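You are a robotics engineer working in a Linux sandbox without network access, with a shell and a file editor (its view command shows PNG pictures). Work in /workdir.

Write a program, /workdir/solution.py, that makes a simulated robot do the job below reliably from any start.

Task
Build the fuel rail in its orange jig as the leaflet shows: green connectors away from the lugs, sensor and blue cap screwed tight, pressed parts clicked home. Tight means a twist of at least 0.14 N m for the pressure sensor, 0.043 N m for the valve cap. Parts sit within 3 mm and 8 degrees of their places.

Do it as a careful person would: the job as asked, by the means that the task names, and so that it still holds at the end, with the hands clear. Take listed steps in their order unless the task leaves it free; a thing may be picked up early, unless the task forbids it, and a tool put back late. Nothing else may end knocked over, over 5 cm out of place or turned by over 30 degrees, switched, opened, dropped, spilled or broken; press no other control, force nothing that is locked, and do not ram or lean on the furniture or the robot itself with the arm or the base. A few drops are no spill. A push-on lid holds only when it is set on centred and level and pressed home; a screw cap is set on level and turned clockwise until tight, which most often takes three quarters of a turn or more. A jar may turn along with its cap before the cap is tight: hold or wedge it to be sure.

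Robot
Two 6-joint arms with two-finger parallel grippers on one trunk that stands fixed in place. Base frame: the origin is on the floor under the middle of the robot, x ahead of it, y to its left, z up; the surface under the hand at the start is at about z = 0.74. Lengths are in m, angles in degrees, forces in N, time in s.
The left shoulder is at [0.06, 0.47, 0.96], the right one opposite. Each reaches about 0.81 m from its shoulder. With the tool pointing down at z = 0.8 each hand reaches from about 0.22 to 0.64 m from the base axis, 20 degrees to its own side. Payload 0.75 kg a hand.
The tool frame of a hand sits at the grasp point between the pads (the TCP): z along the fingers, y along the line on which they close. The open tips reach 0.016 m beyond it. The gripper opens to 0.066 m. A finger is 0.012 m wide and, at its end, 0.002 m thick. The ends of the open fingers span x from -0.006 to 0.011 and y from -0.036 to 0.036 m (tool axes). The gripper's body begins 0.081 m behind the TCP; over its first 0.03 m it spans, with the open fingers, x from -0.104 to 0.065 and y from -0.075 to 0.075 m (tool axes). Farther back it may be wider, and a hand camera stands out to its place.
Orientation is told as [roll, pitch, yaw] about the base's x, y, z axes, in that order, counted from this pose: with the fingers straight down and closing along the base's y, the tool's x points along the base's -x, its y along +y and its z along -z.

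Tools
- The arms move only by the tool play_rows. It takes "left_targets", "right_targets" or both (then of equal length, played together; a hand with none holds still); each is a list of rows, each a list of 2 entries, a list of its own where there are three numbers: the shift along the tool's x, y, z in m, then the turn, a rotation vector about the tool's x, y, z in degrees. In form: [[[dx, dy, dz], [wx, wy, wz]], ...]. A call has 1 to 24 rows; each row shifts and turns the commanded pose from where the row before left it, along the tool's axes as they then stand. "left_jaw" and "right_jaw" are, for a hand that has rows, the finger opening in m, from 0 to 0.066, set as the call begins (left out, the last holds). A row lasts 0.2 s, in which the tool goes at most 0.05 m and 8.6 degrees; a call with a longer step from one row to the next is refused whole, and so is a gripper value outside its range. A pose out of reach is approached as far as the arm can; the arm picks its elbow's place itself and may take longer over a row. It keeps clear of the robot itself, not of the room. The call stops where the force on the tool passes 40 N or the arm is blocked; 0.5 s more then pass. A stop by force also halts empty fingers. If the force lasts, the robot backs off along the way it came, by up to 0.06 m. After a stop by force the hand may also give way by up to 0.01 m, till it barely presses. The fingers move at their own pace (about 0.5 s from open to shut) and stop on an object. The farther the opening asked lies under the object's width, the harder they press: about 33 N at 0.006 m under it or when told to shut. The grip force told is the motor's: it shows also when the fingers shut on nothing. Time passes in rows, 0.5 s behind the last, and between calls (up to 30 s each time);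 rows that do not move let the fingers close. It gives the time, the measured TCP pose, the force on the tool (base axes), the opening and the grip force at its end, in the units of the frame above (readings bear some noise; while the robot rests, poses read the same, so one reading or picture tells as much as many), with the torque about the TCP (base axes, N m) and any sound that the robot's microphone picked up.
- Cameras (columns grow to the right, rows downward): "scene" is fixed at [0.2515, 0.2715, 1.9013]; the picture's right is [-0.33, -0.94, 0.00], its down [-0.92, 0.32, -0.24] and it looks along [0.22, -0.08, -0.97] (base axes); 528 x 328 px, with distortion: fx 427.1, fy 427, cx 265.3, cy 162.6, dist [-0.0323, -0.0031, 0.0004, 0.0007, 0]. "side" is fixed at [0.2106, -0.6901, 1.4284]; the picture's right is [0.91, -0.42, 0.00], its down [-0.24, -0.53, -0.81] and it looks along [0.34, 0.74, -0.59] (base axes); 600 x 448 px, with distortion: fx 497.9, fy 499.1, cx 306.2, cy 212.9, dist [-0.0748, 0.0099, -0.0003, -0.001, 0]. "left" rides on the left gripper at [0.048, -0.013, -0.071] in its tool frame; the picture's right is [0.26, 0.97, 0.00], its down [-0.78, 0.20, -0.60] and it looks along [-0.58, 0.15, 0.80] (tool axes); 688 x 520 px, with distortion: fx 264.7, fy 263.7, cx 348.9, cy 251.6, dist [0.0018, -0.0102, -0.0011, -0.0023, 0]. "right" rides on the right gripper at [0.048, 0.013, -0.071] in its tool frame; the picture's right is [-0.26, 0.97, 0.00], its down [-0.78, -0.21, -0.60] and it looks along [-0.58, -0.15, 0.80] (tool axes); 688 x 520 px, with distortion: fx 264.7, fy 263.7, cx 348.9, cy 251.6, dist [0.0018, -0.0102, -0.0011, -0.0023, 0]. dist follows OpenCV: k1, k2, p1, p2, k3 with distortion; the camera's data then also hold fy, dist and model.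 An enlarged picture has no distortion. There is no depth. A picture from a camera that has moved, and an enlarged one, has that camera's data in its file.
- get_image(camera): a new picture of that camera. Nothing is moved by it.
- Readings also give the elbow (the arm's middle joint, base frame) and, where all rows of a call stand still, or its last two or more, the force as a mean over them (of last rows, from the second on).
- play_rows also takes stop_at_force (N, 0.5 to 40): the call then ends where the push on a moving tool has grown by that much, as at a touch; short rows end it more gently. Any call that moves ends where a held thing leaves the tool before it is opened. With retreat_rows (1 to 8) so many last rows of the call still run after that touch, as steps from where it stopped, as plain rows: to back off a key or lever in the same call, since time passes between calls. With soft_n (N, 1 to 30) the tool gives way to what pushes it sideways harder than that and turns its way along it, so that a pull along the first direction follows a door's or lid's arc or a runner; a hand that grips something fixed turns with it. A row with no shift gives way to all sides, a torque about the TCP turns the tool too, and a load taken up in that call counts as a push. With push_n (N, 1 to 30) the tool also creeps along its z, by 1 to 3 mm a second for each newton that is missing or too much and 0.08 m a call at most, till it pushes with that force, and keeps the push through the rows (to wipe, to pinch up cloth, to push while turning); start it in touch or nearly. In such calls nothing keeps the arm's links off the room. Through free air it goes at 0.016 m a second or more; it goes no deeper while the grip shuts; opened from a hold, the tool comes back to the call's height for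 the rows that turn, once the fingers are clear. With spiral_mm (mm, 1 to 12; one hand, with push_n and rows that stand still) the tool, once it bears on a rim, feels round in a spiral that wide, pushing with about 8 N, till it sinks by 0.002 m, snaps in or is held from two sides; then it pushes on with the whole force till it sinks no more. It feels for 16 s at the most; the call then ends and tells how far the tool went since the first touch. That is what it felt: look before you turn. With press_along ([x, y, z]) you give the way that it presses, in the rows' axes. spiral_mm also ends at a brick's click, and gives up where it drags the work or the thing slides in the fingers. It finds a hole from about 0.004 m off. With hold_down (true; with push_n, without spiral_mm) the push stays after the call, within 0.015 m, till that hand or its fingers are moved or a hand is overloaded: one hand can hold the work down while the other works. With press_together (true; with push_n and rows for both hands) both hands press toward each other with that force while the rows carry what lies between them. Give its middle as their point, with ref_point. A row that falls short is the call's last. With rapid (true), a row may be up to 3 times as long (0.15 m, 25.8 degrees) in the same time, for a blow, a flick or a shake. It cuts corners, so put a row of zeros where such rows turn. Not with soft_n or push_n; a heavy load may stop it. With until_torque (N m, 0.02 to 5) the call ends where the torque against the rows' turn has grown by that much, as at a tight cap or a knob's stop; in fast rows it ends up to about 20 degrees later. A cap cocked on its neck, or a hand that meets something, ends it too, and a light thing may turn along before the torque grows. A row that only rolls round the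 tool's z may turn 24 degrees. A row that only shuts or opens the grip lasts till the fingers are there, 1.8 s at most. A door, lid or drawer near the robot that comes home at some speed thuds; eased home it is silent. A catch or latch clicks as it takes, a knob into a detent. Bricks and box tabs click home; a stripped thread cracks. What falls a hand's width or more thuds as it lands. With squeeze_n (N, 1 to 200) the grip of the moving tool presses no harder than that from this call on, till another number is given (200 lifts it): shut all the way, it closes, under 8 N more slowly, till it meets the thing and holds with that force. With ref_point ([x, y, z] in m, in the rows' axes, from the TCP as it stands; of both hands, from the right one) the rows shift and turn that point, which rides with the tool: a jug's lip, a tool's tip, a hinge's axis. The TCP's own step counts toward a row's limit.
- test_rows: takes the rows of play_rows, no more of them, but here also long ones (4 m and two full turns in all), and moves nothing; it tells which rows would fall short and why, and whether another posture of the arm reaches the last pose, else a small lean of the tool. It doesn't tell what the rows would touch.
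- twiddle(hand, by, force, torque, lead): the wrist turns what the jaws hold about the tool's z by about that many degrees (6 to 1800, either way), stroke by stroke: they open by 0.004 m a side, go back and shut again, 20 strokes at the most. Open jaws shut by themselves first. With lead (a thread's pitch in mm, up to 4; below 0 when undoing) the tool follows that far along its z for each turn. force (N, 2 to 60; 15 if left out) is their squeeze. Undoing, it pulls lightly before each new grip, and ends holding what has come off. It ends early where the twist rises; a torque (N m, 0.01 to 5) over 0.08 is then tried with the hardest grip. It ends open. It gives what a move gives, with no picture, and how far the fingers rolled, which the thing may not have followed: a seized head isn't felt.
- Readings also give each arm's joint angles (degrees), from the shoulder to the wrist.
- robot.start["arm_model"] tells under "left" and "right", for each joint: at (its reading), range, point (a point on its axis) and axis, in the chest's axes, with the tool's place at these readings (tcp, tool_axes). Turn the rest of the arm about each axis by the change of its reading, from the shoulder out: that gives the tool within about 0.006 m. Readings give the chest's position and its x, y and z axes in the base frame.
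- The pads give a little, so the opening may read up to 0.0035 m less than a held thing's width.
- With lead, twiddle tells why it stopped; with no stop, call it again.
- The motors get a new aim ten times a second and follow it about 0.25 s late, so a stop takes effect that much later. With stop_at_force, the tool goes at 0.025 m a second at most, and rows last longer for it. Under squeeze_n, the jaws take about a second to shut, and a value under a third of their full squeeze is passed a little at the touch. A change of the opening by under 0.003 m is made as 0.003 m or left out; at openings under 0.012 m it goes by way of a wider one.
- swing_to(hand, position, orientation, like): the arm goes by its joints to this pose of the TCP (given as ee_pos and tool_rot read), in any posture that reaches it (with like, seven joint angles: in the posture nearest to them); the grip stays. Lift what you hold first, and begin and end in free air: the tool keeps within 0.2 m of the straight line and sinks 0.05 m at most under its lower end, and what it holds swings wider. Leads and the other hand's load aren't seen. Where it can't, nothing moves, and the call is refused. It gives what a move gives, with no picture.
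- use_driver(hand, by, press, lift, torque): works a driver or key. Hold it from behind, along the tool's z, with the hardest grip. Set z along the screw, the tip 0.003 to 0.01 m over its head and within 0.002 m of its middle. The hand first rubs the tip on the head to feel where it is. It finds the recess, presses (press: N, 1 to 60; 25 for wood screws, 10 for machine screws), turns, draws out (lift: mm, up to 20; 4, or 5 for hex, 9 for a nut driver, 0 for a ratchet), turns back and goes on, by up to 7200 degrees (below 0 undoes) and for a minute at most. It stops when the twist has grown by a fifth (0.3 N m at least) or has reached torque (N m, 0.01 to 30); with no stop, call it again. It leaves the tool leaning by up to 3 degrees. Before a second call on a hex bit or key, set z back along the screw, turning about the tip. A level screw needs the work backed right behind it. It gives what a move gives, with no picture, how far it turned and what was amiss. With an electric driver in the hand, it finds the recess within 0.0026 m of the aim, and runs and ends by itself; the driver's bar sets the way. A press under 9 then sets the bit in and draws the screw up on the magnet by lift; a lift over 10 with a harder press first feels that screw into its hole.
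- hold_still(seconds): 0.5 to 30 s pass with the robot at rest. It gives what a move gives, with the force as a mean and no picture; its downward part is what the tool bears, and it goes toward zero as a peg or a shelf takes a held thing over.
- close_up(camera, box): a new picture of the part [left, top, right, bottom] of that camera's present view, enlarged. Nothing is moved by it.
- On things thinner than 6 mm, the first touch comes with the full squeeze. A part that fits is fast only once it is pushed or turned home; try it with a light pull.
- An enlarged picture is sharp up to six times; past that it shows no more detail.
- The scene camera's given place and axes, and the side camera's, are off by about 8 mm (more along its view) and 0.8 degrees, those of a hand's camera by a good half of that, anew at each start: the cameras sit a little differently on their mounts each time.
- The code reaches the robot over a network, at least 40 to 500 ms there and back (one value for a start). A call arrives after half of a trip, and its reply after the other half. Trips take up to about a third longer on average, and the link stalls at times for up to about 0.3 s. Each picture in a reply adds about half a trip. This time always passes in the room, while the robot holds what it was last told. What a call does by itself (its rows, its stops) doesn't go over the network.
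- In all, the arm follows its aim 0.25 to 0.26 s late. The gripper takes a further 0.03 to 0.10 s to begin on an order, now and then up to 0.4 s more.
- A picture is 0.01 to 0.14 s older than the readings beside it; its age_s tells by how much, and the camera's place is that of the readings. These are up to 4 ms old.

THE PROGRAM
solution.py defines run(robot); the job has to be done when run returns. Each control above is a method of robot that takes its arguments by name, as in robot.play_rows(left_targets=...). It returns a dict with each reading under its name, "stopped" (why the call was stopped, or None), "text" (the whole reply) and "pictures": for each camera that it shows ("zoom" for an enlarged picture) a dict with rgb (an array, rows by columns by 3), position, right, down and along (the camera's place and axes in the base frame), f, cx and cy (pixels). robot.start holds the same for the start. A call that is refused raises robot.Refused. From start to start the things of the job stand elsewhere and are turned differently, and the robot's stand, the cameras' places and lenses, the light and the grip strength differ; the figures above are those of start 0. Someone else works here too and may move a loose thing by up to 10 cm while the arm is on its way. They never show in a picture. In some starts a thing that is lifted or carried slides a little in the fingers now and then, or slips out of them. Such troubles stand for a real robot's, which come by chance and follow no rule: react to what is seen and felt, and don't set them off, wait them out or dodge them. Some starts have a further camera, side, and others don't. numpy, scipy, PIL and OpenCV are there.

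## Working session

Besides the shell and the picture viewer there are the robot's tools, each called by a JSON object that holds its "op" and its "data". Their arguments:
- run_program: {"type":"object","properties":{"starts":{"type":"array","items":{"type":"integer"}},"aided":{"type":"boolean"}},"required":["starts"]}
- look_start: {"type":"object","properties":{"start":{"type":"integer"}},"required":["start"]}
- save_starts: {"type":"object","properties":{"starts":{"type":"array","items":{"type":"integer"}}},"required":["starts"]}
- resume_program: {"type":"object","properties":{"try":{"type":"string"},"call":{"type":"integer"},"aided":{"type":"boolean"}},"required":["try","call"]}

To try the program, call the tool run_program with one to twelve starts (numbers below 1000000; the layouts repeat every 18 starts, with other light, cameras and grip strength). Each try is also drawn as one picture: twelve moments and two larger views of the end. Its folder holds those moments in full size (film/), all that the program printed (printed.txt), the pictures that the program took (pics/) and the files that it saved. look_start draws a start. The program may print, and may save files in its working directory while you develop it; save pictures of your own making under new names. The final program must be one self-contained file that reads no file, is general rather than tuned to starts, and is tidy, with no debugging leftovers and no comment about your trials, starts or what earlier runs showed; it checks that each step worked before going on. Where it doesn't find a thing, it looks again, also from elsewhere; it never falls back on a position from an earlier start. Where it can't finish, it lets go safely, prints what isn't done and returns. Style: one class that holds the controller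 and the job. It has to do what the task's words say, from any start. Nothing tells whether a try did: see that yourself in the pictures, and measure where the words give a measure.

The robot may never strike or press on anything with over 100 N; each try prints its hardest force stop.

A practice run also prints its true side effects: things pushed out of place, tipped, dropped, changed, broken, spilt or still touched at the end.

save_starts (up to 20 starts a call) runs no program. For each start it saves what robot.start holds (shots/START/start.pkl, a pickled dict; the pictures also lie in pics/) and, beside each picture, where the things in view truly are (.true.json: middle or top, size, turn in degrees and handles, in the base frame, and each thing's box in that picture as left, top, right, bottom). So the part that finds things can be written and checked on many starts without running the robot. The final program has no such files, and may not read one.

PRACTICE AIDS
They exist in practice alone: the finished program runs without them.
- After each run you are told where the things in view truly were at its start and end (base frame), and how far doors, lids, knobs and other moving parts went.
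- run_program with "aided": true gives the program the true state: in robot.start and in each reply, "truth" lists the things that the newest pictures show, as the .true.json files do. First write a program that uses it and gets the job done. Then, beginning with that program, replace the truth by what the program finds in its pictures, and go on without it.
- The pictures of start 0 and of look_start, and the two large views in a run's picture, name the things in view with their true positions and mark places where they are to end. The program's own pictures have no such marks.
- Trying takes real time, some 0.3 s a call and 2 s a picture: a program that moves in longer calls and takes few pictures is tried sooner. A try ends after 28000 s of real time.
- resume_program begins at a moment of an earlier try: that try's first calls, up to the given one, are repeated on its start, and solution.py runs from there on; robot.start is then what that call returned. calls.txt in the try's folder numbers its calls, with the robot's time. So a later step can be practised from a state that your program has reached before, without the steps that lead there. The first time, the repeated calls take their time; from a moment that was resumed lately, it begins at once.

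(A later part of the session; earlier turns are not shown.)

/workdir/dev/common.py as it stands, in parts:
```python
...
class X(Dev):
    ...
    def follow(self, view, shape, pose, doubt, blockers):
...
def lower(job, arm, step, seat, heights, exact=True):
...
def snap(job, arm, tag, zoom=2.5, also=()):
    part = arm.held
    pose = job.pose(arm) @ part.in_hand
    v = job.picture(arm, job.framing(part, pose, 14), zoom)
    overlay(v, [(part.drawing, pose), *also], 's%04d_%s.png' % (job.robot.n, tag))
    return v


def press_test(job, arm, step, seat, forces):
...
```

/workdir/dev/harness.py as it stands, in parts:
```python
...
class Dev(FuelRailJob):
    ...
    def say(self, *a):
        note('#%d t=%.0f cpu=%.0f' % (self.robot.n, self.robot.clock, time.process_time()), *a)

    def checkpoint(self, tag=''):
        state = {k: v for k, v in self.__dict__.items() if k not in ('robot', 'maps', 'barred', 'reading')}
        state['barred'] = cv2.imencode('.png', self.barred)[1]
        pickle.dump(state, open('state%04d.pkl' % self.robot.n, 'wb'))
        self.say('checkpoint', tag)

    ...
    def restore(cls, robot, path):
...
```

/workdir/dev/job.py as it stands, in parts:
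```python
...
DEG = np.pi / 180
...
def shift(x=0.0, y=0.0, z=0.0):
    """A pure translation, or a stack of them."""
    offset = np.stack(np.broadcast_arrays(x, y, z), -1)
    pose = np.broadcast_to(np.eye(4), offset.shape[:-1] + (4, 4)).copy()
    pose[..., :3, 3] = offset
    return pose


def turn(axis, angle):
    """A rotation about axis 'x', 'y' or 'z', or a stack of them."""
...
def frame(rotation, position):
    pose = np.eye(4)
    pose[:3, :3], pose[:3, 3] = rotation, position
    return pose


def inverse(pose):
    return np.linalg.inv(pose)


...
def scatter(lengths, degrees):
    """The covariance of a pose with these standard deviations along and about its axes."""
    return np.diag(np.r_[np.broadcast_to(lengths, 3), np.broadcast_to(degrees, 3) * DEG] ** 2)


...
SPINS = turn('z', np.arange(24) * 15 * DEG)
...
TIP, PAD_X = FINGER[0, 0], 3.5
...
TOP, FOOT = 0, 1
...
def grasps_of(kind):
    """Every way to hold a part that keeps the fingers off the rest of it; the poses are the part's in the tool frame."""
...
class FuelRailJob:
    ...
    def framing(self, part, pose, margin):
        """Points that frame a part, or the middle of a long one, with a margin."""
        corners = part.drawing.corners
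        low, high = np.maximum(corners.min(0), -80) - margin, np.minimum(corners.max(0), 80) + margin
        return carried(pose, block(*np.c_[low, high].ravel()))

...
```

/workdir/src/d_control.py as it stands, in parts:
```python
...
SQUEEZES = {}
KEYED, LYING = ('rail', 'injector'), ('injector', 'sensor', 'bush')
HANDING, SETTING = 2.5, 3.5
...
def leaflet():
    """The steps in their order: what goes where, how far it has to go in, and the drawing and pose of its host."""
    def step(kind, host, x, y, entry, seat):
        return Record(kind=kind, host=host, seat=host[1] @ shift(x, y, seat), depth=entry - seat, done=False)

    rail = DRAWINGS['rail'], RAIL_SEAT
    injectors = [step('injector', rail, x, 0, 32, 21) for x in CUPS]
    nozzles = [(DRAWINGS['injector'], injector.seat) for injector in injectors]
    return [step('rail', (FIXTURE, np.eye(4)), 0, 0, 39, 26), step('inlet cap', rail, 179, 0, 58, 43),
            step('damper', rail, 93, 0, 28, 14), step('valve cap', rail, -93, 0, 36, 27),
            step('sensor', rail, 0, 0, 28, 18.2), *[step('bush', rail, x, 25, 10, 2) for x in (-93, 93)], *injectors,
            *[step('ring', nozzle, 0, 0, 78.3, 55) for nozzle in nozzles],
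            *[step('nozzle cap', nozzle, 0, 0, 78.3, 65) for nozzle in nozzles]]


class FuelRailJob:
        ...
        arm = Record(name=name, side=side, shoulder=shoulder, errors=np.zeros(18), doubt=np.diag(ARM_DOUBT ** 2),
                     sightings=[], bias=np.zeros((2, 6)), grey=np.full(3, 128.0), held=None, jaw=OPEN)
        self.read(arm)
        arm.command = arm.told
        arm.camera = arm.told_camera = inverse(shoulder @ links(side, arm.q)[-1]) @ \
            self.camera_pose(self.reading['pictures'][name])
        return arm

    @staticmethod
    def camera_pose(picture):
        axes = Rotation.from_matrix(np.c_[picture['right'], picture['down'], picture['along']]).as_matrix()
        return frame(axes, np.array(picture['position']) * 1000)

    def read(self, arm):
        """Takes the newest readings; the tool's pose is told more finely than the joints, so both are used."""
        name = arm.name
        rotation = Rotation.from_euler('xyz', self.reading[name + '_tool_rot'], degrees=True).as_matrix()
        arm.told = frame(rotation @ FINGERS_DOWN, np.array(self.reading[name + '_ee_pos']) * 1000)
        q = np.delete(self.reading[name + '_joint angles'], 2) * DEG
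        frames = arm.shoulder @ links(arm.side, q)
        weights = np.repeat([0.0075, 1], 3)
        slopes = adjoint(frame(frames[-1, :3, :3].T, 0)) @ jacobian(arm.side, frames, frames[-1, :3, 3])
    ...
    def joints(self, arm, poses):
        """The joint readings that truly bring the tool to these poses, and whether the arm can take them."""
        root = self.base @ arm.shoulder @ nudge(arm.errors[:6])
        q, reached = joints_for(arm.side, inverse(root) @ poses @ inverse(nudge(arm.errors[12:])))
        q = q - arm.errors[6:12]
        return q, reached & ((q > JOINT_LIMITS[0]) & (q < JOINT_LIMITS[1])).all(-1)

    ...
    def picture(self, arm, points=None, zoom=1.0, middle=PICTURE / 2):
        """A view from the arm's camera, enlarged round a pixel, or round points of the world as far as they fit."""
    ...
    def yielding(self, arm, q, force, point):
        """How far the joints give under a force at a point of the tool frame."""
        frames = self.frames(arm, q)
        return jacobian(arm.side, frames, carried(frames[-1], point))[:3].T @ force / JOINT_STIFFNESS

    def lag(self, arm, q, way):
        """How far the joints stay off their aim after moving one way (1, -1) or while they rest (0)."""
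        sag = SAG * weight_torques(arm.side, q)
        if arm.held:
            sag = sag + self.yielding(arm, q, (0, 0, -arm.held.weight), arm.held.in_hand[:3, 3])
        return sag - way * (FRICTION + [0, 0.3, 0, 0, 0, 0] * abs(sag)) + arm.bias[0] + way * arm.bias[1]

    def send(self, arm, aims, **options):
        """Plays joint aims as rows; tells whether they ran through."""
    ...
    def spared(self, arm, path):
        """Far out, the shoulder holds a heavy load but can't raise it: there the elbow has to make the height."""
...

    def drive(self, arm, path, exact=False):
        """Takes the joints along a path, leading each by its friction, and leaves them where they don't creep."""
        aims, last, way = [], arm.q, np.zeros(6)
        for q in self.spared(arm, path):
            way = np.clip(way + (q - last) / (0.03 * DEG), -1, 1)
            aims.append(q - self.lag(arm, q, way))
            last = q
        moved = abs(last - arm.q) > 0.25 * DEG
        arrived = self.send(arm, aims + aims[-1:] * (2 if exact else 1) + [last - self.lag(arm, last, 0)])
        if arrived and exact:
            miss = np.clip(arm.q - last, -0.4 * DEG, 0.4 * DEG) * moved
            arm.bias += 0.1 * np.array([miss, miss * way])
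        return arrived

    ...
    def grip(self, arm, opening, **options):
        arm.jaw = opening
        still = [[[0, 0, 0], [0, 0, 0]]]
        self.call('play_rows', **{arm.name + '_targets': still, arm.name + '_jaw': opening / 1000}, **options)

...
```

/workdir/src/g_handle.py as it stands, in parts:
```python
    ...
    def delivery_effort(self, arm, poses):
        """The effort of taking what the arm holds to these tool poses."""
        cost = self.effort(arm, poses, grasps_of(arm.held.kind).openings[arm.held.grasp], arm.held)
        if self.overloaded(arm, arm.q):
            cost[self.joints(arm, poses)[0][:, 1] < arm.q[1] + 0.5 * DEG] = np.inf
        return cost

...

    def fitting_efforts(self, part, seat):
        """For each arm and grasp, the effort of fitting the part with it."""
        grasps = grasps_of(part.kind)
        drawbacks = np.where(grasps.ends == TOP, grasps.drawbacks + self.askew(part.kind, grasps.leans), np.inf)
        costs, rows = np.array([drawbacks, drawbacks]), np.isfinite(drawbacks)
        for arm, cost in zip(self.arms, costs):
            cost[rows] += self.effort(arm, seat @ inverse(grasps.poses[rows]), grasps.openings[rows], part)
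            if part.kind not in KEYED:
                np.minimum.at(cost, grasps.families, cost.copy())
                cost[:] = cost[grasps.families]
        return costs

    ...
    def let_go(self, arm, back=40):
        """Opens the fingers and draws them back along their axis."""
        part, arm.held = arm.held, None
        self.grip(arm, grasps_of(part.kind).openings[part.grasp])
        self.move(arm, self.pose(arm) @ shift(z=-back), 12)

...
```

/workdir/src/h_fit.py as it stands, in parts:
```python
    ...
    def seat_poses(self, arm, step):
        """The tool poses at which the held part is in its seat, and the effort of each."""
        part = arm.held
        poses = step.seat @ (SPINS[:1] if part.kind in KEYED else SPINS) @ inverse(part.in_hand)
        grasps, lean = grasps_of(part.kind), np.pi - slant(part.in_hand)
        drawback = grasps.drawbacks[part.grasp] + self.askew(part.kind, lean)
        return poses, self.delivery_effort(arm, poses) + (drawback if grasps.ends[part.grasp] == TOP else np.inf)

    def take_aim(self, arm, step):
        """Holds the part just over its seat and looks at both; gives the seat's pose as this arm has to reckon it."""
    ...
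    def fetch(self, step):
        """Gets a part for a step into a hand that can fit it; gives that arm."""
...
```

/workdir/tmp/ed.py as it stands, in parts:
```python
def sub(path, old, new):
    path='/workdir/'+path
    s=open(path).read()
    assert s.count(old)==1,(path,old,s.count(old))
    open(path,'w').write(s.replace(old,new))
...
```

```bash
cd /workdir; cat dev/harness.py dev/common.py dev/exp7.py
```

```text
# ---------------------------------------------------------------- development harness
import pickle, time, os, traceback, sys
np.set_printoptions(precision=2, suppress=True, linewidth=200)
cv2.setNumThreads(1)
LOG = open('log.txt', 'a')


def note(*a):
    print(*a, file=LOG, flush=True)


class Tap:
    def __init__(self, robot):
        self.inner, self.start, self.Refused, self.n = robot, robot.start, robot.Refused, 0
        self.file = open('tape.pkl', 'wb')
        self.truth = robot.start.get('truth')
        self.clock = 0
        pickle.dump(('start', {}, robot.start), self.file)

    def __getattr__(self, name):
        def go(**k):
            r = getattr(self.inner, name)(**k)
            self.n += 1
            self.clock = r.get('clock', self.clock)
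            self.truth = r.get('truth', self.truth)
            slim = dict(r)
            slim['pictures'] = {c: {**p, 'rgb': cv2.imencode('.png', p['rgb'], [cv2.IMWRITE_PNG_COMPRESSION, 1])[1]} for c, p in (r.get('pictures') or {}).items()}
            pickle.dump((name, k, slim), self.file)
            self.file.flush()
            odd = [l for l in r['text'].split('\n') if not l.startswith(('left', 'right', 'chest', 'clock', 'stops so far'))]
            if name != 'close_up' and odd:
                note('   #%d %s:' % (self.n, name), ' | '.join(odd)[:400])
            return r
        return go


def overlay(view, things, name, gain=1.0):
    t = view.tones
    l = t[..., 0] + np.log(136)
    b = l - 2 * t[..., 2] / 3
    g = l + t[..., 2] / 3 - t[..., 1] / 2
    im = np.clip((np.exp(np.dstack([b, g, g + t[..., 1]])) - 8) * gain, 0, 255).astype(np.uint8).copy()
    cv2.drawContours(im, cv2.findContours(view.masked.copy(), cv2.RETR_LIST, cv2.CHAIN_APPROX_NONE)[0], -1, (255, 0, 255), 1)
    for shape, pose in things:
        rows = edges(view, shape, pose)
        if len(rows):
            px, across, _ = trace(view, rows, pose)
            for p, a in zip(px, across[:, ::-1] * [1.5, -1.5]):
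                cv2.line(im, tuple(((p - a) * 16).astype(int)), tuple(((p + a) * 16).astype(int)), (255, 255, 0), 1, cv2.LINE_AA, 4)
    if name:
        cv2.imwrite(name, im)
    return im


class Dev(FuelRailJob):
    def __init__(self, robot):
        super().__init__(robot if type(robot).__name__ != 'Robot' else Tap(robot))

    def say(self, *a):
        note('#%d t=%.0f cpu=%.0f' % (self.robot.n, self.robot.clock, time.process_time()), *a)

    def checkpoint(self, tag=''):
        state = {k: v for k, v in self.__dict__.items() if k not in ('robot', 'maps', 'barred', 'reading')}
        state['barred'] = cv2.imencode('.png', self.barred)[1]
        pickle.dump(state, open('state%04d.pkl' % self.robot.n, 'wb'))
        self.say('checkpoint', tag)

    @classmethod
    def restore(cls, robot, path):
        self = cls.__new__(cls)
        self.__dict__.update(pickle.load(open(path, 'rb')))
        self.robot, self.maps, self.reading = robot if type(robot).__name__ != 'Robot' else Tap(robot), {}, robot.start
        self.robot.n = int(path[-8:-4])
        self.barred = cv2.imdecode(self.barred, 0)
        for part in self.parts:
            part.drawing = DRAWINGS[part.kind]
            part.weight = WEIGHTS.get(part.kind, 0.2)
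        self.fixed = [(FIXTURE, np.eye(4))]
        done = [s.done for s in getattr(self, 'steps', [])]
        self.steps = leaflet()
        for s, d in zip(self.steps, done):
            s.done = d
        return self

    def find_camera(self, arm):
        s = super().find_camera(arm)
        d = difference(arm.told_camera, arm.camera)
        self.say('camera', arm.name, '%.2f' % s, arm.camera[:3, 3] - arm.told_camera[:3, 3], d[3:] / DEG)
        return s

    def sight_jig(self, view, doubt=None):
        before = self.pose(view.arm, view.q) @ view.arm.camera
        ok = super().sight_jig(view, doubt)
        d = difference(before @ inverse(view.arm.camera), view.pose @ inverse(view.arm.camera))
        self.say('jig', view.arm.name, ok, d[:3], d[3:] / DEG)
        return ok


def run(robot):
    try:
        trial(robot)
    except Exception:
        note(traceback.format_exc())
        print('EXCEPTION', traceback.format_exc()[-300:])


def legacy(robot, S):
    """A job restored from the old survey checkpoints."""
    import glob
    job = Dev.restore(robot, sorted(glob.glob('/workdir/runs/013_start%d/state*.pkl' % S))[-1])
    views, _ = pickle.load(open('/workdir/runs/013_start%d/survey.pkl' % S, 'rb'))
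    for v in views:
        v.tones = v.tones.astype(np.float32)
    job.map_clutter(views)
    job.parts = [Record(kind=k, drawing=DRAWINGS[k], pose=p, last=None, weight=WEIGHTS.get(k, 0.2), fitted=False)
                 for k, p in pickle.load(open('/workdir/tmp/parts%d.pkl' % S, 'rb'))]
    return job


def state(job, arm, tag, goal=None):
    r = job.reading
    T = job.pose(arm)
    extra = ''
    if goal is not None:
        extra = 'miss %s %s' % (carried(T, (0, 0, 11)) - carried(goal, (0, 0, 11)), goal[:3, :3] @ difference(goal, T)[3:] / DEG)
    job.say(tag, 'tcp', T[:3, 3], 'open %.1f' % arm.opening, 'ff', r[arm.name + '_finger_force'], 'F', r[arm.name + '_wrist_force'], 'T', r[arm.name + '_torque'], extra)


class X(Dev):
    shots = 0

    def follow(self, view, shape, pose, doubt, blockers):
        fit = super().follow(view, shape, pose, doubt, blockers)
        d = difference(pose, fit.pose)
        self.shots += 1
        name = 'f%04d_%d.png' % (self.robot.n, self.shots)
        overlay(view, [(shape, fit.pose)], name)
        self.say('follow', name, 'merit %.2f' % fit.merit, 'moved', carried(fit.pose, shape.middle) - carried(pose, shape.middle), pose[:3, :3] @ d[3:] / DEG)
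        return fit


    def pick(self, part, fitting):
        self.say('pick', part.kind, part.pose[:3, 3], 'tilt %.0f' % (slant(part.pose) / DEG))
        super().pick(part, fitting)
        for arm in self.arms:
            if arm.held:
                g = grasps_of(part.kind)
                state(self, arm, 'picked %s w %.1f end %d lean %.0f' % (arm.name, g.widths[part.grasp], g.ends[part.grasp], g.leans[part.grasp] / DEG))

    def close_on(self, arm, part, grasp, pose):
        r = super().close_on(arm, part, grasp, pose)
        self.say('close_on', arm.name, 'open %.1f' % arm.opening, None if r is None else (r - grasps_of(part.kind).poses[grasp])[:3, 3], 'q', (arm.q / DEG).round())
        return r

    def put_down(self, arm, fitting):
        part = arm.held
        super().put_down(arm, fitting)
        self.say('put down', None if part.pose is None else (inverse(self.base) @ part.pose)[:3, 3])

    def hand_over(self, giver, meeting):
        self.say('meeting cost %.1f fitting %.1f' % (meeting.cost, meeting.fitting), (inverse(self.base) @ meeting.pose)[:3, 2:].T.ravel())
        super().hand_over(giver, meeting)
        self.say('handed', [a.held is not None for a in self.arms], [round(a.opening, 1) for a in self.arms])


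def lower(job, arm, step, seat, heights, exact=True):
    part = arm.held
    goal = seat @ inverse(part.in_hand)
    for h in heights:
        job.move(arm, shift(z=h) @ goal, 3, exact and h > step.depth)
        P = job.pose(arm) @ part.in_hand
        job.say('h %.1f' % h, P[:3, 3] - seat[:3, 3], 'tilt', (seat[:3, :3] @ difference(seat, P)[3:]) / DEG, 'F', job.reading[arm.name + '_wrist_force'], 'open %.1f' % arm.opening)


def seat_rail(job):
    step = job.steps[0]
    arm = job.fetch(step)
    rail = arm.held
    seat = job.take_aim(arm, step)
    lower(job, arm, step, seat, (14, 8, 3, 0, -2))
    job.let_go(arm, 50)
    rail.pose = RAIL_SEAT
    job.examine(arm, rail)
    job.say('rail', difference(RAIL_SEAT, rail.pose) / [1, 1, 1, DEG, DEG, DEG])
    rail.pose, rail.fitted, step.done = RAIL_SEAT, True, True
    job.checkpoint('seated')


def logged_drive(self, arm, path, exact=False):
    q0, bias = arm.q.copy(), arm.bias.copy()
    path = self.spared(arm, path)
    way, last = np.zeros(6), arm.q
    for q in path:
        way, last = np.clip(way + (q - last) / (0.03 * DEG), -1, 1), q
    lag = self.lag(arm, last, way)
    ok = FuelRailJob.drive(self, arm, path, exact)
    with open('drives.pkl', 'ab') as f:
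        pickle.dump((arm.side, arm.held.weight if arm.held else 0, ok, exact, q0, np.array(path[-3:]), way, lag, arm.q.copy(), self.robot.n), f)
    return ok


X.drive = logged_drive


def snap(job, arm, tag, zoom=2.5, also=()):
    part = arm.held
    pose = job.pose(arm) @ part.in_hand
    v = job.picture(arm, job.framing(part, pose, 14), zoom)
    overlay(v, [(part.drawing, pose), *also], 's%04d_%s.png' % (job.robot.n, tag))
    return v


def press_test(job, arm, step, seat, forces):
    part = arm.held
    goal = seat @ inverse(part.in_hand)
    for F in forces:
        h = (job.pose(arm) @ part.in_hand)[2, 3] - seat[2, 3]
        q = job.joints(arm, shift(z=h) @ goal)[0]
        way = np.sign(job.joints(arm, shift(z=h - 3) @ goal)[0] - arm.q) * (abs(job.joints(arm, shift(z=h - 3) @ goal)[0] - arm.q) > 0.05 * DEG)
        aim = q - job.lag(arm, q, way) + job.yielding(arm, q, (0, 0, -F), part.in_hand[:3, 3])
        ok = job.send(arm, [aim] * 3)
        P = job.pose(arm) @ part.in_hand
        job.say('F %2d' % F, P[:3, 3] - seat[:3, 3], 'tilt', ((seat[:3, :3] @ difference(seat, P)[3:]) / DEG).round(1), job.reading[arm.name + '_wrist_force'], 'open %.1f' % arm.opening)
        if not ok:
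            break
    job.send(arm, [arm.q - job.lag(arm, arm.q, 0)] * 2)
    P = job.pose(arm) @ part.in_hand
    job.say('relaxed', P[:3, 3] - seat[:3, 3], job.reading[arm.name + '_wrist_force'])


def finish(job, arm, step, seat):
    part = arm.held
    snap(job, arm, 'pressed', also=[step.host])
    job.let_go(arm, 35)
    part.pose = seat
    v = job.picture(arm, job.framing(part, seat, 14), 3)
    job.follow(v, step.host[0], step.host[1], scatter(0.8, 0.2), [(part.drawing, seat)])
    job.follow(v, part.drawing, seat, scatter((0.5, 0.5, 3), 1.0), job.blockers(part))
    part.fitted = step.done = True
    job.checkpoint(step.kind)


def press_step(job, step, forces=(1, 2, 3, 4, 6, 8, 10, 12, 15, 18, 21, 24, 27)):
    arm = job.fetch(step)
    if arm is None:
        return job.say('FETCH FAILED')
    seat = job.take_aim(arm, step)
    if seat is None:
        return job.say('AIM FAILED')
    job.checkpoint('aimed')
    lower(job, arm, step, seat, (step.depth + 2,))
    press_test(job, arm, step, seat, forces)
    finish(job, arm, step, seat)


def trial(robot):
    job = X.restore(robot, '/workdir/runs/019_start0/state0139.pkl')
    press_step(job, job.steps[1])
    press_step(job, job.steps[2])
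```

```bash
cd /workdir; ls runs/020_start0 runs/020_start0/film pics shots start0/pics | head -100; tail -40 runs/020_start0/log.txt | cut -c1-220
```

```text
pics:

runs/020_start0:
calls.txt
drives.pkl
f0142_6.png
f0147_7.png
f0147_8.png
f0149_10.png
f0149_9.png
f0168_11.png
f0168_12.png
f0171_13.png
f0176_14.png
f0176_15.png
f0196_16.png
f0196_17.png
film
film.png
log.txt
pics
printed.txt
s0165_pressed.png
s0193_pressed.png
solution.py
state0149.pkl
state0168.pkl
state0176.pkl
state0196.pkl
tape.pkl

runs/020_start0/film:
00_217s.png
01_229s.png
02_242s.png
03_257s.png
04_274s.png
05_295s.png
06_312s.png
07_328s.png
08_346s.png
09_365s.png
10_384s.png
11_391s.png

shots:
0
1
10
11
12
13
14
15
16
17
2
3
4
5
6
7
8
9

start0/pics:
000_left.json
000_left.png
000_right.json
000_right.png
000_scene.json
000_scene.png
000_side.json
000_side.png
#155 t=322 cpu=2 F  6 [ 1.29 -0.94  2.1 ] tilt [-0.3 -0.4  0.2] [-11.6, -9.4, 5.3] open 13.4
#156 t=324 cpu=2 F  8 [ 0.94 -0.59  1.8 ] tilt [-0.3 -0.1 -0.1] [4.2, 3.4, 12.2] open 13.4
   #157 play_rows: heard: snap
#157 t=325 cpu=2 F 10 [1.08 0.05 0.91] tilt [ 0.  -0.3  0.2] [-9.0, -7.7, 12.6] open 13.4
#158 t=327 cpu=2 F 12 [1.07 0.08 1.03] tilt [-0.  -0.3  0.1] [-12.8, -10.7, 14.9] open 13.4
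#159 t=328 cpu=2 F 15 [ 1.11 -0.02  0.98] tilt [-0.3 -0.1 -0.2] [-13.7, -10.8, 15.9] open 13.4
#160 t=330 cpu=2 F 18 [1.29 0.01 0.72] tilt [-0.1 -0.3  0.1] [-12.7, -9.6, 17.1] open 13.4
#161 t=331 cpu=2 F 21 [ 1.25 -0.    0.62] tilt [-0.2 -0.2 -0.2] [-9.6, -7.9, 21.3] open 13.4
#162 t=333 cpu=2 F 24 [ 1.29 -0.09  0.3 ] tilt [-0.2 -0.2  0.2] [8.2, 7.0, 24.9] open 13.4
#163 t=334 cpu=2 F 27 [ 1.34 -0.21 -0.28] tilt [-0.1 -0.2 -0.2] [6.4, 4.9, 28.4] open 13.4
#164 t=336 cpu=2 relaxed [ 1.27 -0.83 -1.  ] [-14.9, -11.2, -7.2]
#168 t=340 cpu=2 follow f0168_11.png merit 0.76 moved [ 0.01 -0.34  0.23] [ 0.02 -0.04 -0.02]
#168 t=340 cpu=3 follow f0168_12.png merit 0.83 moved [ 0.9  -0.28  0.26] [ 0.08  0.11 -0.  ]
#168 t=340 cpu=3 checkpoint inlet cap
#168 t=340 cpu=3 pick damper [-40.09  71.76  -0.52] tilt 0
#171 t=352 cpu=3 follow f0171_13.png merit 0.67 moved [ 0.12  0.55 -0.06] [ 0.02  0.07 -0.02]
#173 t=357 cpu=3 close_on left open 30.4 [1.56 0.   1.63] q [ 29.  58.  53.  16.  56. -57.]
#174 t=359 cpu=3 picked left w 32.0 end 0 lean 20 tcp [-39.93  71.9   63.32] open 30.4 ff 33.6 F [-13.2, 6.9, -2.3] T [-0.19, -0.26, 0.08] 
#176 t=362 cpu=3 follow f0176_14.png merit 0.80 moved [-0.56 -0.45 -0.57] [-0.03  0.27 -0.07]
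#176 t=362 cpu=3 follow f0176_15.png merit 0.79 moved [0.25 0.14 0.33] [ 0.07  0.01 -0.06]
#176 t=362 cpu=3 checkpoint aimed
#177 t=365 cpu=3 h 16.0 [ 0.84  0.3  15.04] tilt [ 0.03 -0.    0.09] F [3.1, -2.5, -1.7] open 30.4
#178 t=366 cpu=3 F  1 [ 0.97 -0.07 14.94] tilt [-0.  -0.1  0.1] [8.6, -9.2, 0.8] open 30.4
#179 t=368 cpu=3 F  2 [-0.44 -0.39 12.86] tilt [-0.1  0.3  0. ] [-8.3, 7.4, -0.3] open 30.4
#180 t=369 cpu=3 F  3 [-0.2  -0.9   9.89] tilt [-0.3 -0.   0. ] [-3.4, 2.2, 6.1] open 30.4
#181 t=371 cpu=3 F  4 [-1.16 -0.38  4.88] tilt [-0.   0.5  0. ] [-16.2, 17.6, 4.5] open 30.4
#182 t=372 cpu=3 F  6 [-0.96 -0.38  4.81] tilt [-0.1  0.4  0. ] [-9.6, 9.2, 10.4] open 30.4
#183 t=374 cpu=3 F  8 [-0.3   0.06  4.44] tilt [-0.2 -0.   0.1] [1.2, -0.5, 14.2] open 30.4
#184 t=375 cpu=3 F 10 [-0.39  0.07  4.3 ] tilt [0.1 0.2 0.1] [-7.7, 8.3, 15.3] open 30.4
   #185 play_rows: heard: snap
#185 t=377 cpu=3 F 12 [-0.49 -0.3   3.16] tilt [-0.1  0.1  0.1] [-7.3, 7.1, 16.0] open 30.4
#186 t=378 cpu=3 F 15 [-0.42 -0.42  2.55] tilt [-0.1  0.1 -0. ] [-14.2, 15.1, 15.1] open 30.4
#187 t=380 cpu=3 F 18 [-0.26 -0.32  2.42] tilt [-0.1  0.1 -0. ] [-8.2, 10.1, 21.4] open 30.4
#188 t=381 cpu=3 F 21 [-0.22 -0.39  2.22] tilt [-0.   0.1  0.1] [0.9, 0.7, 23.9] open 30.1
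#189 t=383 cpu=4 F 24 [-0.09 -0.21  1.8 ] tilt [-0.   0.   0.3] [8.4, -9.4, 26.9] open 30.1
#191 t=385 cpu=4 F 27 [-0.15 -0.09  1.46] tilt [-0.2 -0.1  0.3] [-1.0, 0.5, -2.4] open 30.1
#192 t=387 cpu=4 relaxed [-0.44 -0.38  1.58] [-16.5, 16.9, -4.1]
#196 t=391 cpu=4 follow f0196_16.png merit 0.80 moved [-0.68 -0.37  0.5 ] [ 0.02 -0.06 -0.01]
#196 t=391 cpu=4 follow f0196_17.png merit 0.77 moved [-0.58 -0.08  3.76] [ 0.11 -0.28  0.  ]
#196 t=391 cpu=4 checkpoint damper
```

View /workdir/start0/pics/000_side.png

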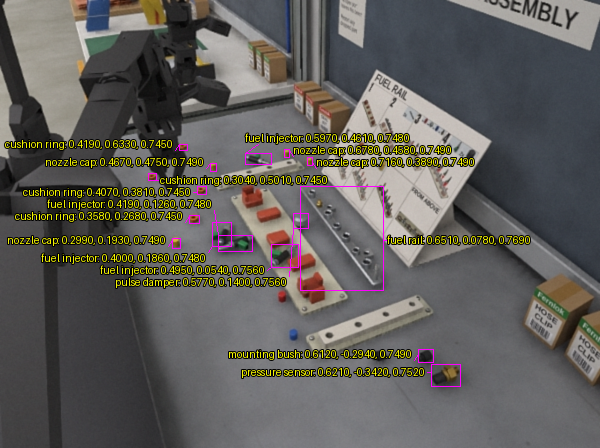

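```bash
cd /workdir; cat tmp/ed.py; cat > tmp/e1.py <<'EOF'
exec(open('/workdir/tmp/ed.py').read())
sub('src/d_control.py', "KEYED, LYING = ('rail', 'injector'), ('injector', 'sensor', 'bush')",
    "KEYED, LYING, SCREWED = ('rail', 'injector'), ('injector', 'sensor', 'bush'), ('valve cap', 'sensor')")
sub('src/d_control.py', "step('damper', rail, 93, 0, 28, 14)", "step('damper', rail, 93, 0, 28, 17.5)")
sub('src/d_control.py', '''    def drive(self, arm, path, exact=False):
        """Takes the joints along a path, leading each by its friction, and leaves them where they don't creep."""
        aims, last, way = [], arm.q, np.zeros(6)
        for q in self.spared(arm, path):
            way = np.clip(way + (q - last) / (0.03 * DEG), -1, 1)
            aims.append(q - self.lag(arm, q, way))
''', '''    def drive(self, arm, path, exact=False, push=0.0):
        """Takes the joints along a path, leading each by its friction, and leaves them where they don't creep."""
        aims, last, way = [], arm.q, np.zeros(6)
        for q in self.spared(arm, path):
            way = np.clip(way + (q - last) / (0.03 * DEG), -1, 1)
            aims.append(q - self.lag(arm, q, way) + self.yielding(arm, q, (0, 0, -push), (PAD_X, 0, TIP)))
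''')
sub('src/g_handle.py', '''            if part.kind not in KEYED:
                np.minimum.at(cost, grasps.families, cost.copy())
                cost[:] = cost[grasps.families]
''', '''            if part.kind not in KEYED:
                spun = self.over_a_stroke(part.kind, cost.reshape(-1, len(SPINS)))
                cost[:] = np.repeat(spun.min(1), len(SPINS))
''')
sub('src/g_handle.py', '''    def fitting_efforts(self, part, seat):''', '''    @staticmethod
    def over_a_stroke(kind, costs):
        """From the efforts at each spin, the worst within the stroke that a screwed part needs round each."""
        return np.max([np.roll(costs, k, -1) for k in range(-3, 4)], axis=0) if kind in SCREWED else costs

    def fitting_efforts(self, part, seat):''')
sub('src/h_fit.py', '''        return poses, self.delivery_effort(arm, poses) + (drawback if grasps.ends[part.grasp] == TOP else np.inf)
''', '''        costs = self.over_a_stroke(part.kind, self.delivery_effort(arm, poses))
        return poses, costs + (drawback if grasps.ends[part.grasp] == TOP else np.inf)
''')
EOF
python3 tmp/e1.py
cat > dev/exp8.py <<'EOF'


def stroke(job, arm, seat, in_hand, a0, a1, push, h=None):
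    P = job.pose(arm) @ in_hand
    h = P[2, 3] - seat[2, 3] if h is None else h
    angles = np.linspace(a0, a1, int(abs(a1 - a0) / 7.5) + 2)[1:]
    path = list(job.joints(arm, shift(z=h) @ seat @ turn('z', angles * DEG) @ inverse(in_hand))[0])
    aims, last, way = [], arm.q, np.zeros(6)
    for q in path:
        way = np.clip(way + (q - last) / (0.03 * DEG), -1, 1)
        aims.append(q - job.lag(arm, q, way) + job.yielding(arm, q, (0, 0, -push), (PAD_X, 0, TIP)))
        last = q
    ok = job.send(arm, aims + aims[-1:])
    P = job.pose(arm) @ in_hand
    r = job.reading
    job.say('stroke %d' % a1, P[:3, 3] - seat[:3, 3], 'dq', (arm.q - last) / DEG, 'F', r[arm.name + '_wrist_force'], 'T', r[arm.name + '_torque'], 'open %.1f' % arm.opening, r[arm.name + '_finger_force'])


def screw_test(job, step, squeezes):
    arm = job.fetch(step)
    if arm is None:
        return job.say('FETCH FAILED')
    seat = job.take_aim(arm, step)
    if seat is None:
        return job.say('AIM FAILED')
    job.checkpoint('aimed')
    part = arm.held
    in_hand = part.in_hand
    stroke(job, arm, seat, in_hand, 0, 45, 0)
    lower(job, arm, step, seat @ turn('z', 45 * DEG), (step.depth + 2,))
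    press_test(job, arm, step, seat @ turn('z', 45 * DEG), (2, 3, 4, 5))
    snap(job, arm, 'set', also=[step.host])
    for k, sq in enumerate(squeezes):
        job.grip(arm, 0.0, squeeze_n=sq)
        stroke(job, arm, seat, in_hand, 45, -45, 3)
        job.send(arm, [arm.q - job.lag(arm, arm.q, 0)])
        pose = job.pose(arm) @ in_hand
        job.grip(arm, grasps_of(part.kind).openings[part.grasp])
        stroke(job, arm, seat, in_hand, -45, 45, 0)
        if k % 2 == 0:
            v = job.picture(arm, job.framing(part, pose, 14), 3)
            host = job.follow(v, step.host[0], step.host[1], scatter(0.8, 0.2), [(part.drawing, pose)])
            fit = job.follow(v, part.drawing, frame(pose[:3, :3], [*seat[:2, 3], pose[2, 3]]), scatter((0.5, 0.5, 2), (0.5, 0.5, 20)), [])
            rel = inverse(step.seat) @ step.host[1] @ inverse(host.pose) @ fit.pose
            job.say('HEIGHT', rel[:3, 3], 'yaw %.0f' % (np.arctan2(rel[1, 0], rel[0, 0]) / DEG))
    job.let_go(arm, 35)
    part.pose = step.seat
    part.fitted = step.done = True
    job.checkpoint(step.kind)


def trial(robot):
    job = X.restore(robot, '/workdir/runs/020_start0/state0196.pkl')
    screw_test(job, job.steps[3], [8] * 11)
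EOF
python3 build.py dev/harness.py dev/common.py dev/exp8.py
```

```text
def sub(path, old, new):
    path='/workdir/'+path
    s=open(path).read()
    assert s.count(old)==1,(path,old,s.count(old))
    open(path,'w').write(s.replace(old,new))
def between(path, a, b, new):
    path='/workdir/'+path
    s=open(path).read()
    i=s.index(a); j=s.index(b,i+1) if b else len(s)
    open(path,'w').write(s[:i]+new+s[j:])
```

{"op": "resume_program", "data": {"try": "runs/020_start0", "call": 196}}

```text
start 0: the program ran to its end; ended at 602 s after 92 calls; force stops 0; side effects: none; picture: runs/021_start0/film.png
truly, at the start (base frame, m): fuel rail middle [0.651, 0.078, 0.769], turned -92.0 degrees; cushion ring middle [0.419, 0.633, 0.745], turned -69.0 degrees; nozzle cap middle [0.299, 0.193, 0.749], turned 174.0 degrees; cushion ring middle [0.304, 0.501, 0.745], turned -59.0 degrees; nozzle cap middle [0.716, 0.389, 0.749], turned -104.0 degrees; cushion ring middle [0.407, 0.381, 0.745], turned 162.0 degrees; nozzle cap middle [0.467, 0.475, 0.749], turned -146.0 degrees; cushion ring middle [0.358, 0.268, 0.745], turned 109.0 degrees; nozzle cap middle [0.678, 0.458, 0.749], turned 116.0 degrees; fuel injector middle [0.4, 0.186, 0.748], turned 147.0 degrees; fuel injector middle [0.495, 0.054, 0.756], turned 116.0 degrees; fuel injector middle [0.597, 0.461, 0.748], turned 35.0 degrees; fuel injector middle [0.419, 0.126, 0.748], turned -84.0 degrees; pressure sensor middle [0.621, -0.342, 0.752], turned -95.0 degrees; pulse damper middle [0.577, 0.14, 0.756], turned -104.0 degrees; mounting bush middle [0.612, -0.294, 0.749], turned -178.0 degrees
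truly, at the end (base frame, m): fuel rail middle [0.518, 0.101, 0.795], turned -90.0 degrees; cushion ring middle [0.419, 0.633, 0.745], turned -69.0 degrees; nozzle cap middle [0.299, 0.193, 0.749], turned 174.0 degrees; cushion ring middle [0.304, 0.501, 0.745], turned -59.0 degrees; nozzle cap middle [0.716, 0.389, 0.749], turned -104.0 degrees; cushion ring middle [0.407, 0.381, 0.745], turned 162.0 degrees; nozzle cap middle [0.467, 0.475, 0.749], turned -146.0 degrees; cushion ring middle [0.358, 0.268, 0.745], turned 109.0 degrees; nozzle cap middle [0.678, 0.458, 0.749], turned 116.0 degrees; fuel injector middle [0.4, 0.186, 0.748], turned 147.0 degrees; fuel injector middle [0.495, 0.054, 0.756], turned 116.0 degrees; fuel injector middle [0.597, 0.461, 0.748], turned 35.0 degrees; fuel injector middle [0.419, 0.126, 0.748], turned -84.0 degrees; pressure sensor middle [0.621, -0.342, 0.752], turned -95.0 degrees; pulse damper middle [0.505, 0.008, 0.801], turned -76.0 degrees; mounting bush middle [0.612, -0.294, 0.749], turned -178.0 degrees
```

```bash
cd /workdir; cat runs/021_start0/log.txt | cut -c1-230; cat mont.py; cat runs/021_start0/printed.txt
```

```text
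#196 t=0 cpu=1 pick valve cap [252.9  -74.61   0.08] tilt 0
#200 t=403 cpu=1 follow f0200_18.png merit 0.82 moved [-0.24 -0.31  0.01] [0.   0.02 0.01]
#202 t=408 cpu=2 close_on right open 13.4 [-0.58  0.    0.2 ] q [ 39.  44.  82.   2.  57. -36.]
#203 t=410 cpu=2 picked right w 14.3 end 0 lean 0 tcp [250.19 -75.15  50.43] open 13.4 ff 33.1 F [2.3, 1.8, -0.5] T [-0.26, 0.26, 0.02] 
#205 t=423 cpu=11 follow f0205_19.png merit 0.79 moved [-0.56 -0.08  0.35] [0.13 0.14 0.03]
#208 t=430 cpu=11 put down [325.04  -7.42 739.9 ]
#208 t=430 cpu=11 pick valve cap [ 110.66 -183.45   -0.1 ] tilt 0
#212 t=443 cpu=12 follow f0212_20.png merit 0.84 moved [1.51 0.93 0.02] [ 0.   -0.02 -0.02]
#214 t=448 cpu=12 close_on left open 13.4 [0.45 0.   2.  ] q [62. 55. 59. -1. 66. 14.]
#215 t=450 cpu=12 picked left w 14.3 end 0 lean 0 tcp [ 116.66 -179.11   52.34] open 13.4 ff 33.0 F [2.6, -4.3, -1.3] T [0.04, -0.06, 0.01] 
#217 t=454 cpu=12 follow f0217_21.png merit 0.84 moved [-0.27 -0.44 -0.13] [-0.18 -0.06 -0.  ]
#217 t=454 cpu=12 follow f0217_22.png merit 0.75 moved [-0.58 -0.07  0.18] [0.05 0.05 0.02]
#217 t=454 cpu=12 checkpoint aimed
#218 t=457 cpu=12 stroke 45 [ 0.77  0.21 16.61] dq [-0.09  0.32 -0.6   0.37  0.53 -0.27] F [21.3, -13.1, -3.4] T [0.28, 0.24, -0.04] open 13.4 33.5
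#219 t=459 cpu=12 h 11.0 [ 0.58  1.53 11.66] tilt [ 0.05  0.14 -0.04] F [3.5, -0.6, -0.4] open 13.4
#220 t=460 cpu=12 F  2 [ 0.71 -0.29 10.05] tilt [-0.2 -0.  -0. ] [18.2, -12.2, -3.4] open 13.4
#221 t=462 cpu=12 F  3 [-0.57 -0.88  4.84] tilt [-0.3  0.4 -0.1] [0.4, -0.5, 2.9] open 13.4
#222 t=464 cpu=12 F  4 [-0.35 -0.02  4.45] tilt [-0.3  0.1 -0.1] [0.9, -1.1, 10.6] open 13.4
#223 t=465 cpu=12 F  5 [-0.28 -0.05  4.32] tilt [-0.2  0.1 -0.1] [8.9, -5.6, 15.9] open 13.4
#224 t=466 cpu=12 relaxed [-0.11  0.1   4.95] [-2.6, 1.8, -2.0]
#227 t=472 cpu=12 stroke -45 [-0.14  0.11  3.54] dq [ 0.04  0.13  0.03 -0.14 -0.13 -0.19] F [19.5, -12.9, -3.0] T [0.2, 0.22, 0.06] open 13.8 8.3
#230 t=478 cpu=12 stroke 45 [0.33 0.32 3.92] dq [-0.13  0.28 -0.58  0.35  0.55 -0.36] F [20.8, -13.3, -3.9] T [0.24, 0.22, -0.03] open 23.7 0.0
#231 t=478 cpu=12 follow f0231_23.png merit 0.76 moved [-0.59  0.06  0.26] [ 0.05  0.02 -0.09]
#231 t=478 cpu=13 follow f0231_24.png merit 0.79 moved [0.02 0.19 1.3 ] [ 0.02 -0.06  0.  ]
#231 t=478 cpu=13 HEIGHT [ 0.06 -0.12  4.8 ] yaw -15
#233 t=484 cpu=13 stroke -45 [-0.12  0.17  3.87] dq [ 0.03  0.02  0.02 -0.13 -0.07 -0.14] F [18.0, -12.3, -0.6] T [0.17, 0.32, 0.09] open 13.8 6.8
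#236 t=490 cpu=13 stroke 45 [0.42 0.32 4.78] dq [-0.12  0.24 -0.6   0.35  0.61 -0.36] F [20.4, -13.7, -4.6] T [0.27, 0.24, -0.06] open 23.0 0.0
#238 t=496 cpu=13 stroke -45 [-0.52  0.06  3.74] dq [-0.05  0.1  -0.06 -0.    0.08 -0.16] F [19.2, -12.2, 0.2] T [0.17, 0.26, 0.1] open 13.8 8.2
#241 t=502 cpu=13 stroke 45 [ 1.09 -0.24  4.69] dq [ 0.01  0.22 -0.46  0.26  0.45 -0.27] F [21.4, -12.9, -4.8] T [0.21, 0.25, -0.07] open 23.7 0.1
#242 t=502 cpu=13 follow f0242_25.png merit 0.73 moved [-0.73 -0.05  0.36] [ 0.04  0.04 -0.1 ]
#242 t=502 cpu=13 follow f0242_26.png merit 0.78 moved [-0.11  0.05  0.68] [0.05 0.03 5.4 ]
#242 t=502 cpu=13 HEIGHT [ 0.06 -0.16  4.25] yaw -10
#244 t=508 cpu=13 stroke -45 [-0.19 -0.28  4.14] dq [ 0.09  0.16 -0.15 -0.23  0.2   0.15] F [12.7, -8.4, 0.1] T [-0.04, 0.03, 0.06] open 13.8 5.7
#247 t=514 cpu=13 stroke 45 [-0.02 -0.79  4.03] dq [-0.02 -0.01  0.15  0.17 -0.04 -0.37] F [14.7, -9.7, -5.8] T [0.08, 0.05, 0.0] open 23.0 0.0
#249 t=520 cpu=13 stroke -45 [-0.36 -0.16  4.13] dq [ 0.06  0.07 -0.07 -0.22  0.14  0.14] F [19.3, -12.2, 0.2] T [0.23, 0.25, 0.05] open 13.8 8.6
#252 t=526 cpu=13 stroke 45 [0.44 0.05 4.32] dq [-0.1   0.33 -0.54  0.36  0.51 -0.25] F [20.5, -13.8, -4.5] T [0.19, 0.29, 0.02] open 23.7 0.1
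#253 t=526 cpu=13 follow f0253_27.png merit 0.78 moved [-0.71 -0.34  0.22] [0.03 0.01 0.01]
#253 t=526 cpu=13 follow f0253_28.png merit 0.80 moved [-0.11 -0.39 -1.01] [ 0.12 -0.05  4.29]
#253 t=526 cpu=13 HEIGHT [ 0.02 -0.11  3.53] yaw -11
#255 t=532 cpu=13 stroke -45 [0.27 0.06 3.61] dq [ 0.06  0.18 -0.15 -0.1   0.05 -0.38] F [20.4, -13.3, 0.9] T [0.2, 0.29, 0.05] open 13.8 6.4
#258 t=538 cpu=13 stroke 45 [ 1.28 -0.08  2.99] dq [ 0.06  0.18 -0.2   0.16  0.02 -0.17] F [19.8, -12.0, -4.6] T [0.04, 0.03, -0.02] open 22.7 0.0
#260 t=544 cpu=13 stroke -45 [-1.05 -0.15  2.88] dq [-0.   -0.05  0.19 -0.22 -0.06 -0.04] F [16.7, -10.8, -0.4] T [0.02, 0.11, 0.06] open 13.8 8.7
#263 t=550 cpu=13 stroke 45 [ 0.37 -0.88  3.86] dq [ 0.03 -0.09  0.09  0.14  0.07 -0.33] F [19.5, -13.4, -4.9] T [0.19, 0.2, -0.02] open 23.7 0.0
#264 t=550 cpu=14 follow f0264_29.png merit 0.76 moved [-0.78 -0.14  0.37] [ 0.04  0.02 -0.03]
#264 t=550 cpu=14 follow f0264_30.png merit 0.80 moved [-0.15 -0.13  0.2 ] [ 0.05 -0.04  3.78]
#264 t=550 cpu=14 HEIGHT [ 0.06 -0.12  2.98] yaw -11
#266 t=556 cpu=14 stroke -45 [-1.32 -0.73  3.7 ] dq [-0.02 -0.09  0.29 -0.15 -0.04 -0.16] F [14.0, -8.8, -0.4] T [-0.04, 0.05, 0.04] open 13.8 6.4
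#269 t=562 cpu=14 stroke 45 [0.27 0.21 3.78] dq [-0.02  0.22 -0.33  0.09  0.25 -0.15] F [20.5, -12.3, -4.9] T [0.19, 0.24, -0.05] open 22.7 0.1
#271 t=568 cpu=14 stroke -45 [-0.24 -0.48  3.1 ] dq [ 0.1   0.04  0.13 -0.24 -0.08  0.11] F [21.3, -13.1, 0.1] T [0.1, 0.26, 0.05] open 13.8 8.9
#274 t=574 cpu=14 stroke 45 [ 0.54 -1.09  3.39] dq [ 0.05  0.07 -0.11  0.16  0.27 -0.18] F [20.6, -12.4, -4.5] T [0.26, 0.23, -0.06] open 23.7 0.0
#275 t=574 cpu=14 follow f0275_31.png merit 0.76 moved [-1.09 -0.34  0.21] [0.03 0.01 0.03]
#275 t=574 cpu=14 follow f0275_32.png merit 0.79 moved [-0.41 -0.41 -0.75] [ 0.06 -0.06  3.  ]
#275 t=574 cpu=14 HEIGHT [ 0.1  -0.11  2.38] yaw -12
#277 t=580 cpu=14 stroke -45 [-1.57 -0.47  2.48] dq [-0.01 -0.04  0.3  -0.26 -0.1  -0.04] F [10.9, -7.5, -0.9] T [-0.13, -0.33, 0.01] open 13.8 6.6
#280 t=586 cpu=14 stroke 45 [-0.01 -1.53  3.14] dq [ 0.02 -0.05  0.08  0.17  0.25 -0.14] F [12.6, -8.3, -6.4] T [-0.08, -0.29, -0.05] open 23.0 0.1
#282 t=592 cpu=14 stroke -45 [-1.79 -1.01  1.78] dq [-0.02 -0.09  0.45 -0.23 -0.15 -0.14] F [17.0, -11.6, -0.6] T [-0.01, 0.04, 0.07] open 13.8 8.8
#285 t=598 cpu=14 stroke 45 [-0.06 -0.93  2.48] dq [-0.03  0.08 -0.29  0.21  0.6  -0.28] F [21.1, -13.4, -5.1] T [0.19, 0.27, -0.05] open 23.7 0.0
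#286 t=598 cpu=14 follow f0286_33.png merit 0.72 moved [-0.71 -0.29  0.38] [0.02 0.02 0.04]
#286 t=598 cpu=14 follow f0286_34.png merit 0.79 moved [-0.12 -0.31 -0.02] [ 0.09 -0.08  4.31]
#286 t=598 cpu=14 HEIGHT [ 0.01 -0.05  1.51] yaw -11
#288 t=602 cpu=14 checkpoint valve cap
import sys
from PIL import Image
def mont(files,out,cols=2,scale=1.0):
    ims=[Image.open(f).convert('RGB') for f in files]
    w=max(i.width for i in ims);h=max(i.height for i in ims)
    rows=(len(ims)+cols-1)//cols
    M=Image.new('RGB',(w*cols,h*rows))
    for k,i in enumerate(ims): M.paste(i,((k%cols)*w,(k//cols)*h))
    if scale!=1: M=M.resize((int(M.width*scale),int(M.height*scale)),Image.LANCZOS)
    M.save(out)
if __name__=='__main__':
    mont(sys.argv[4:],sys.argv[1],int(sys.argv[2]),float(sys.argv[3]))
```

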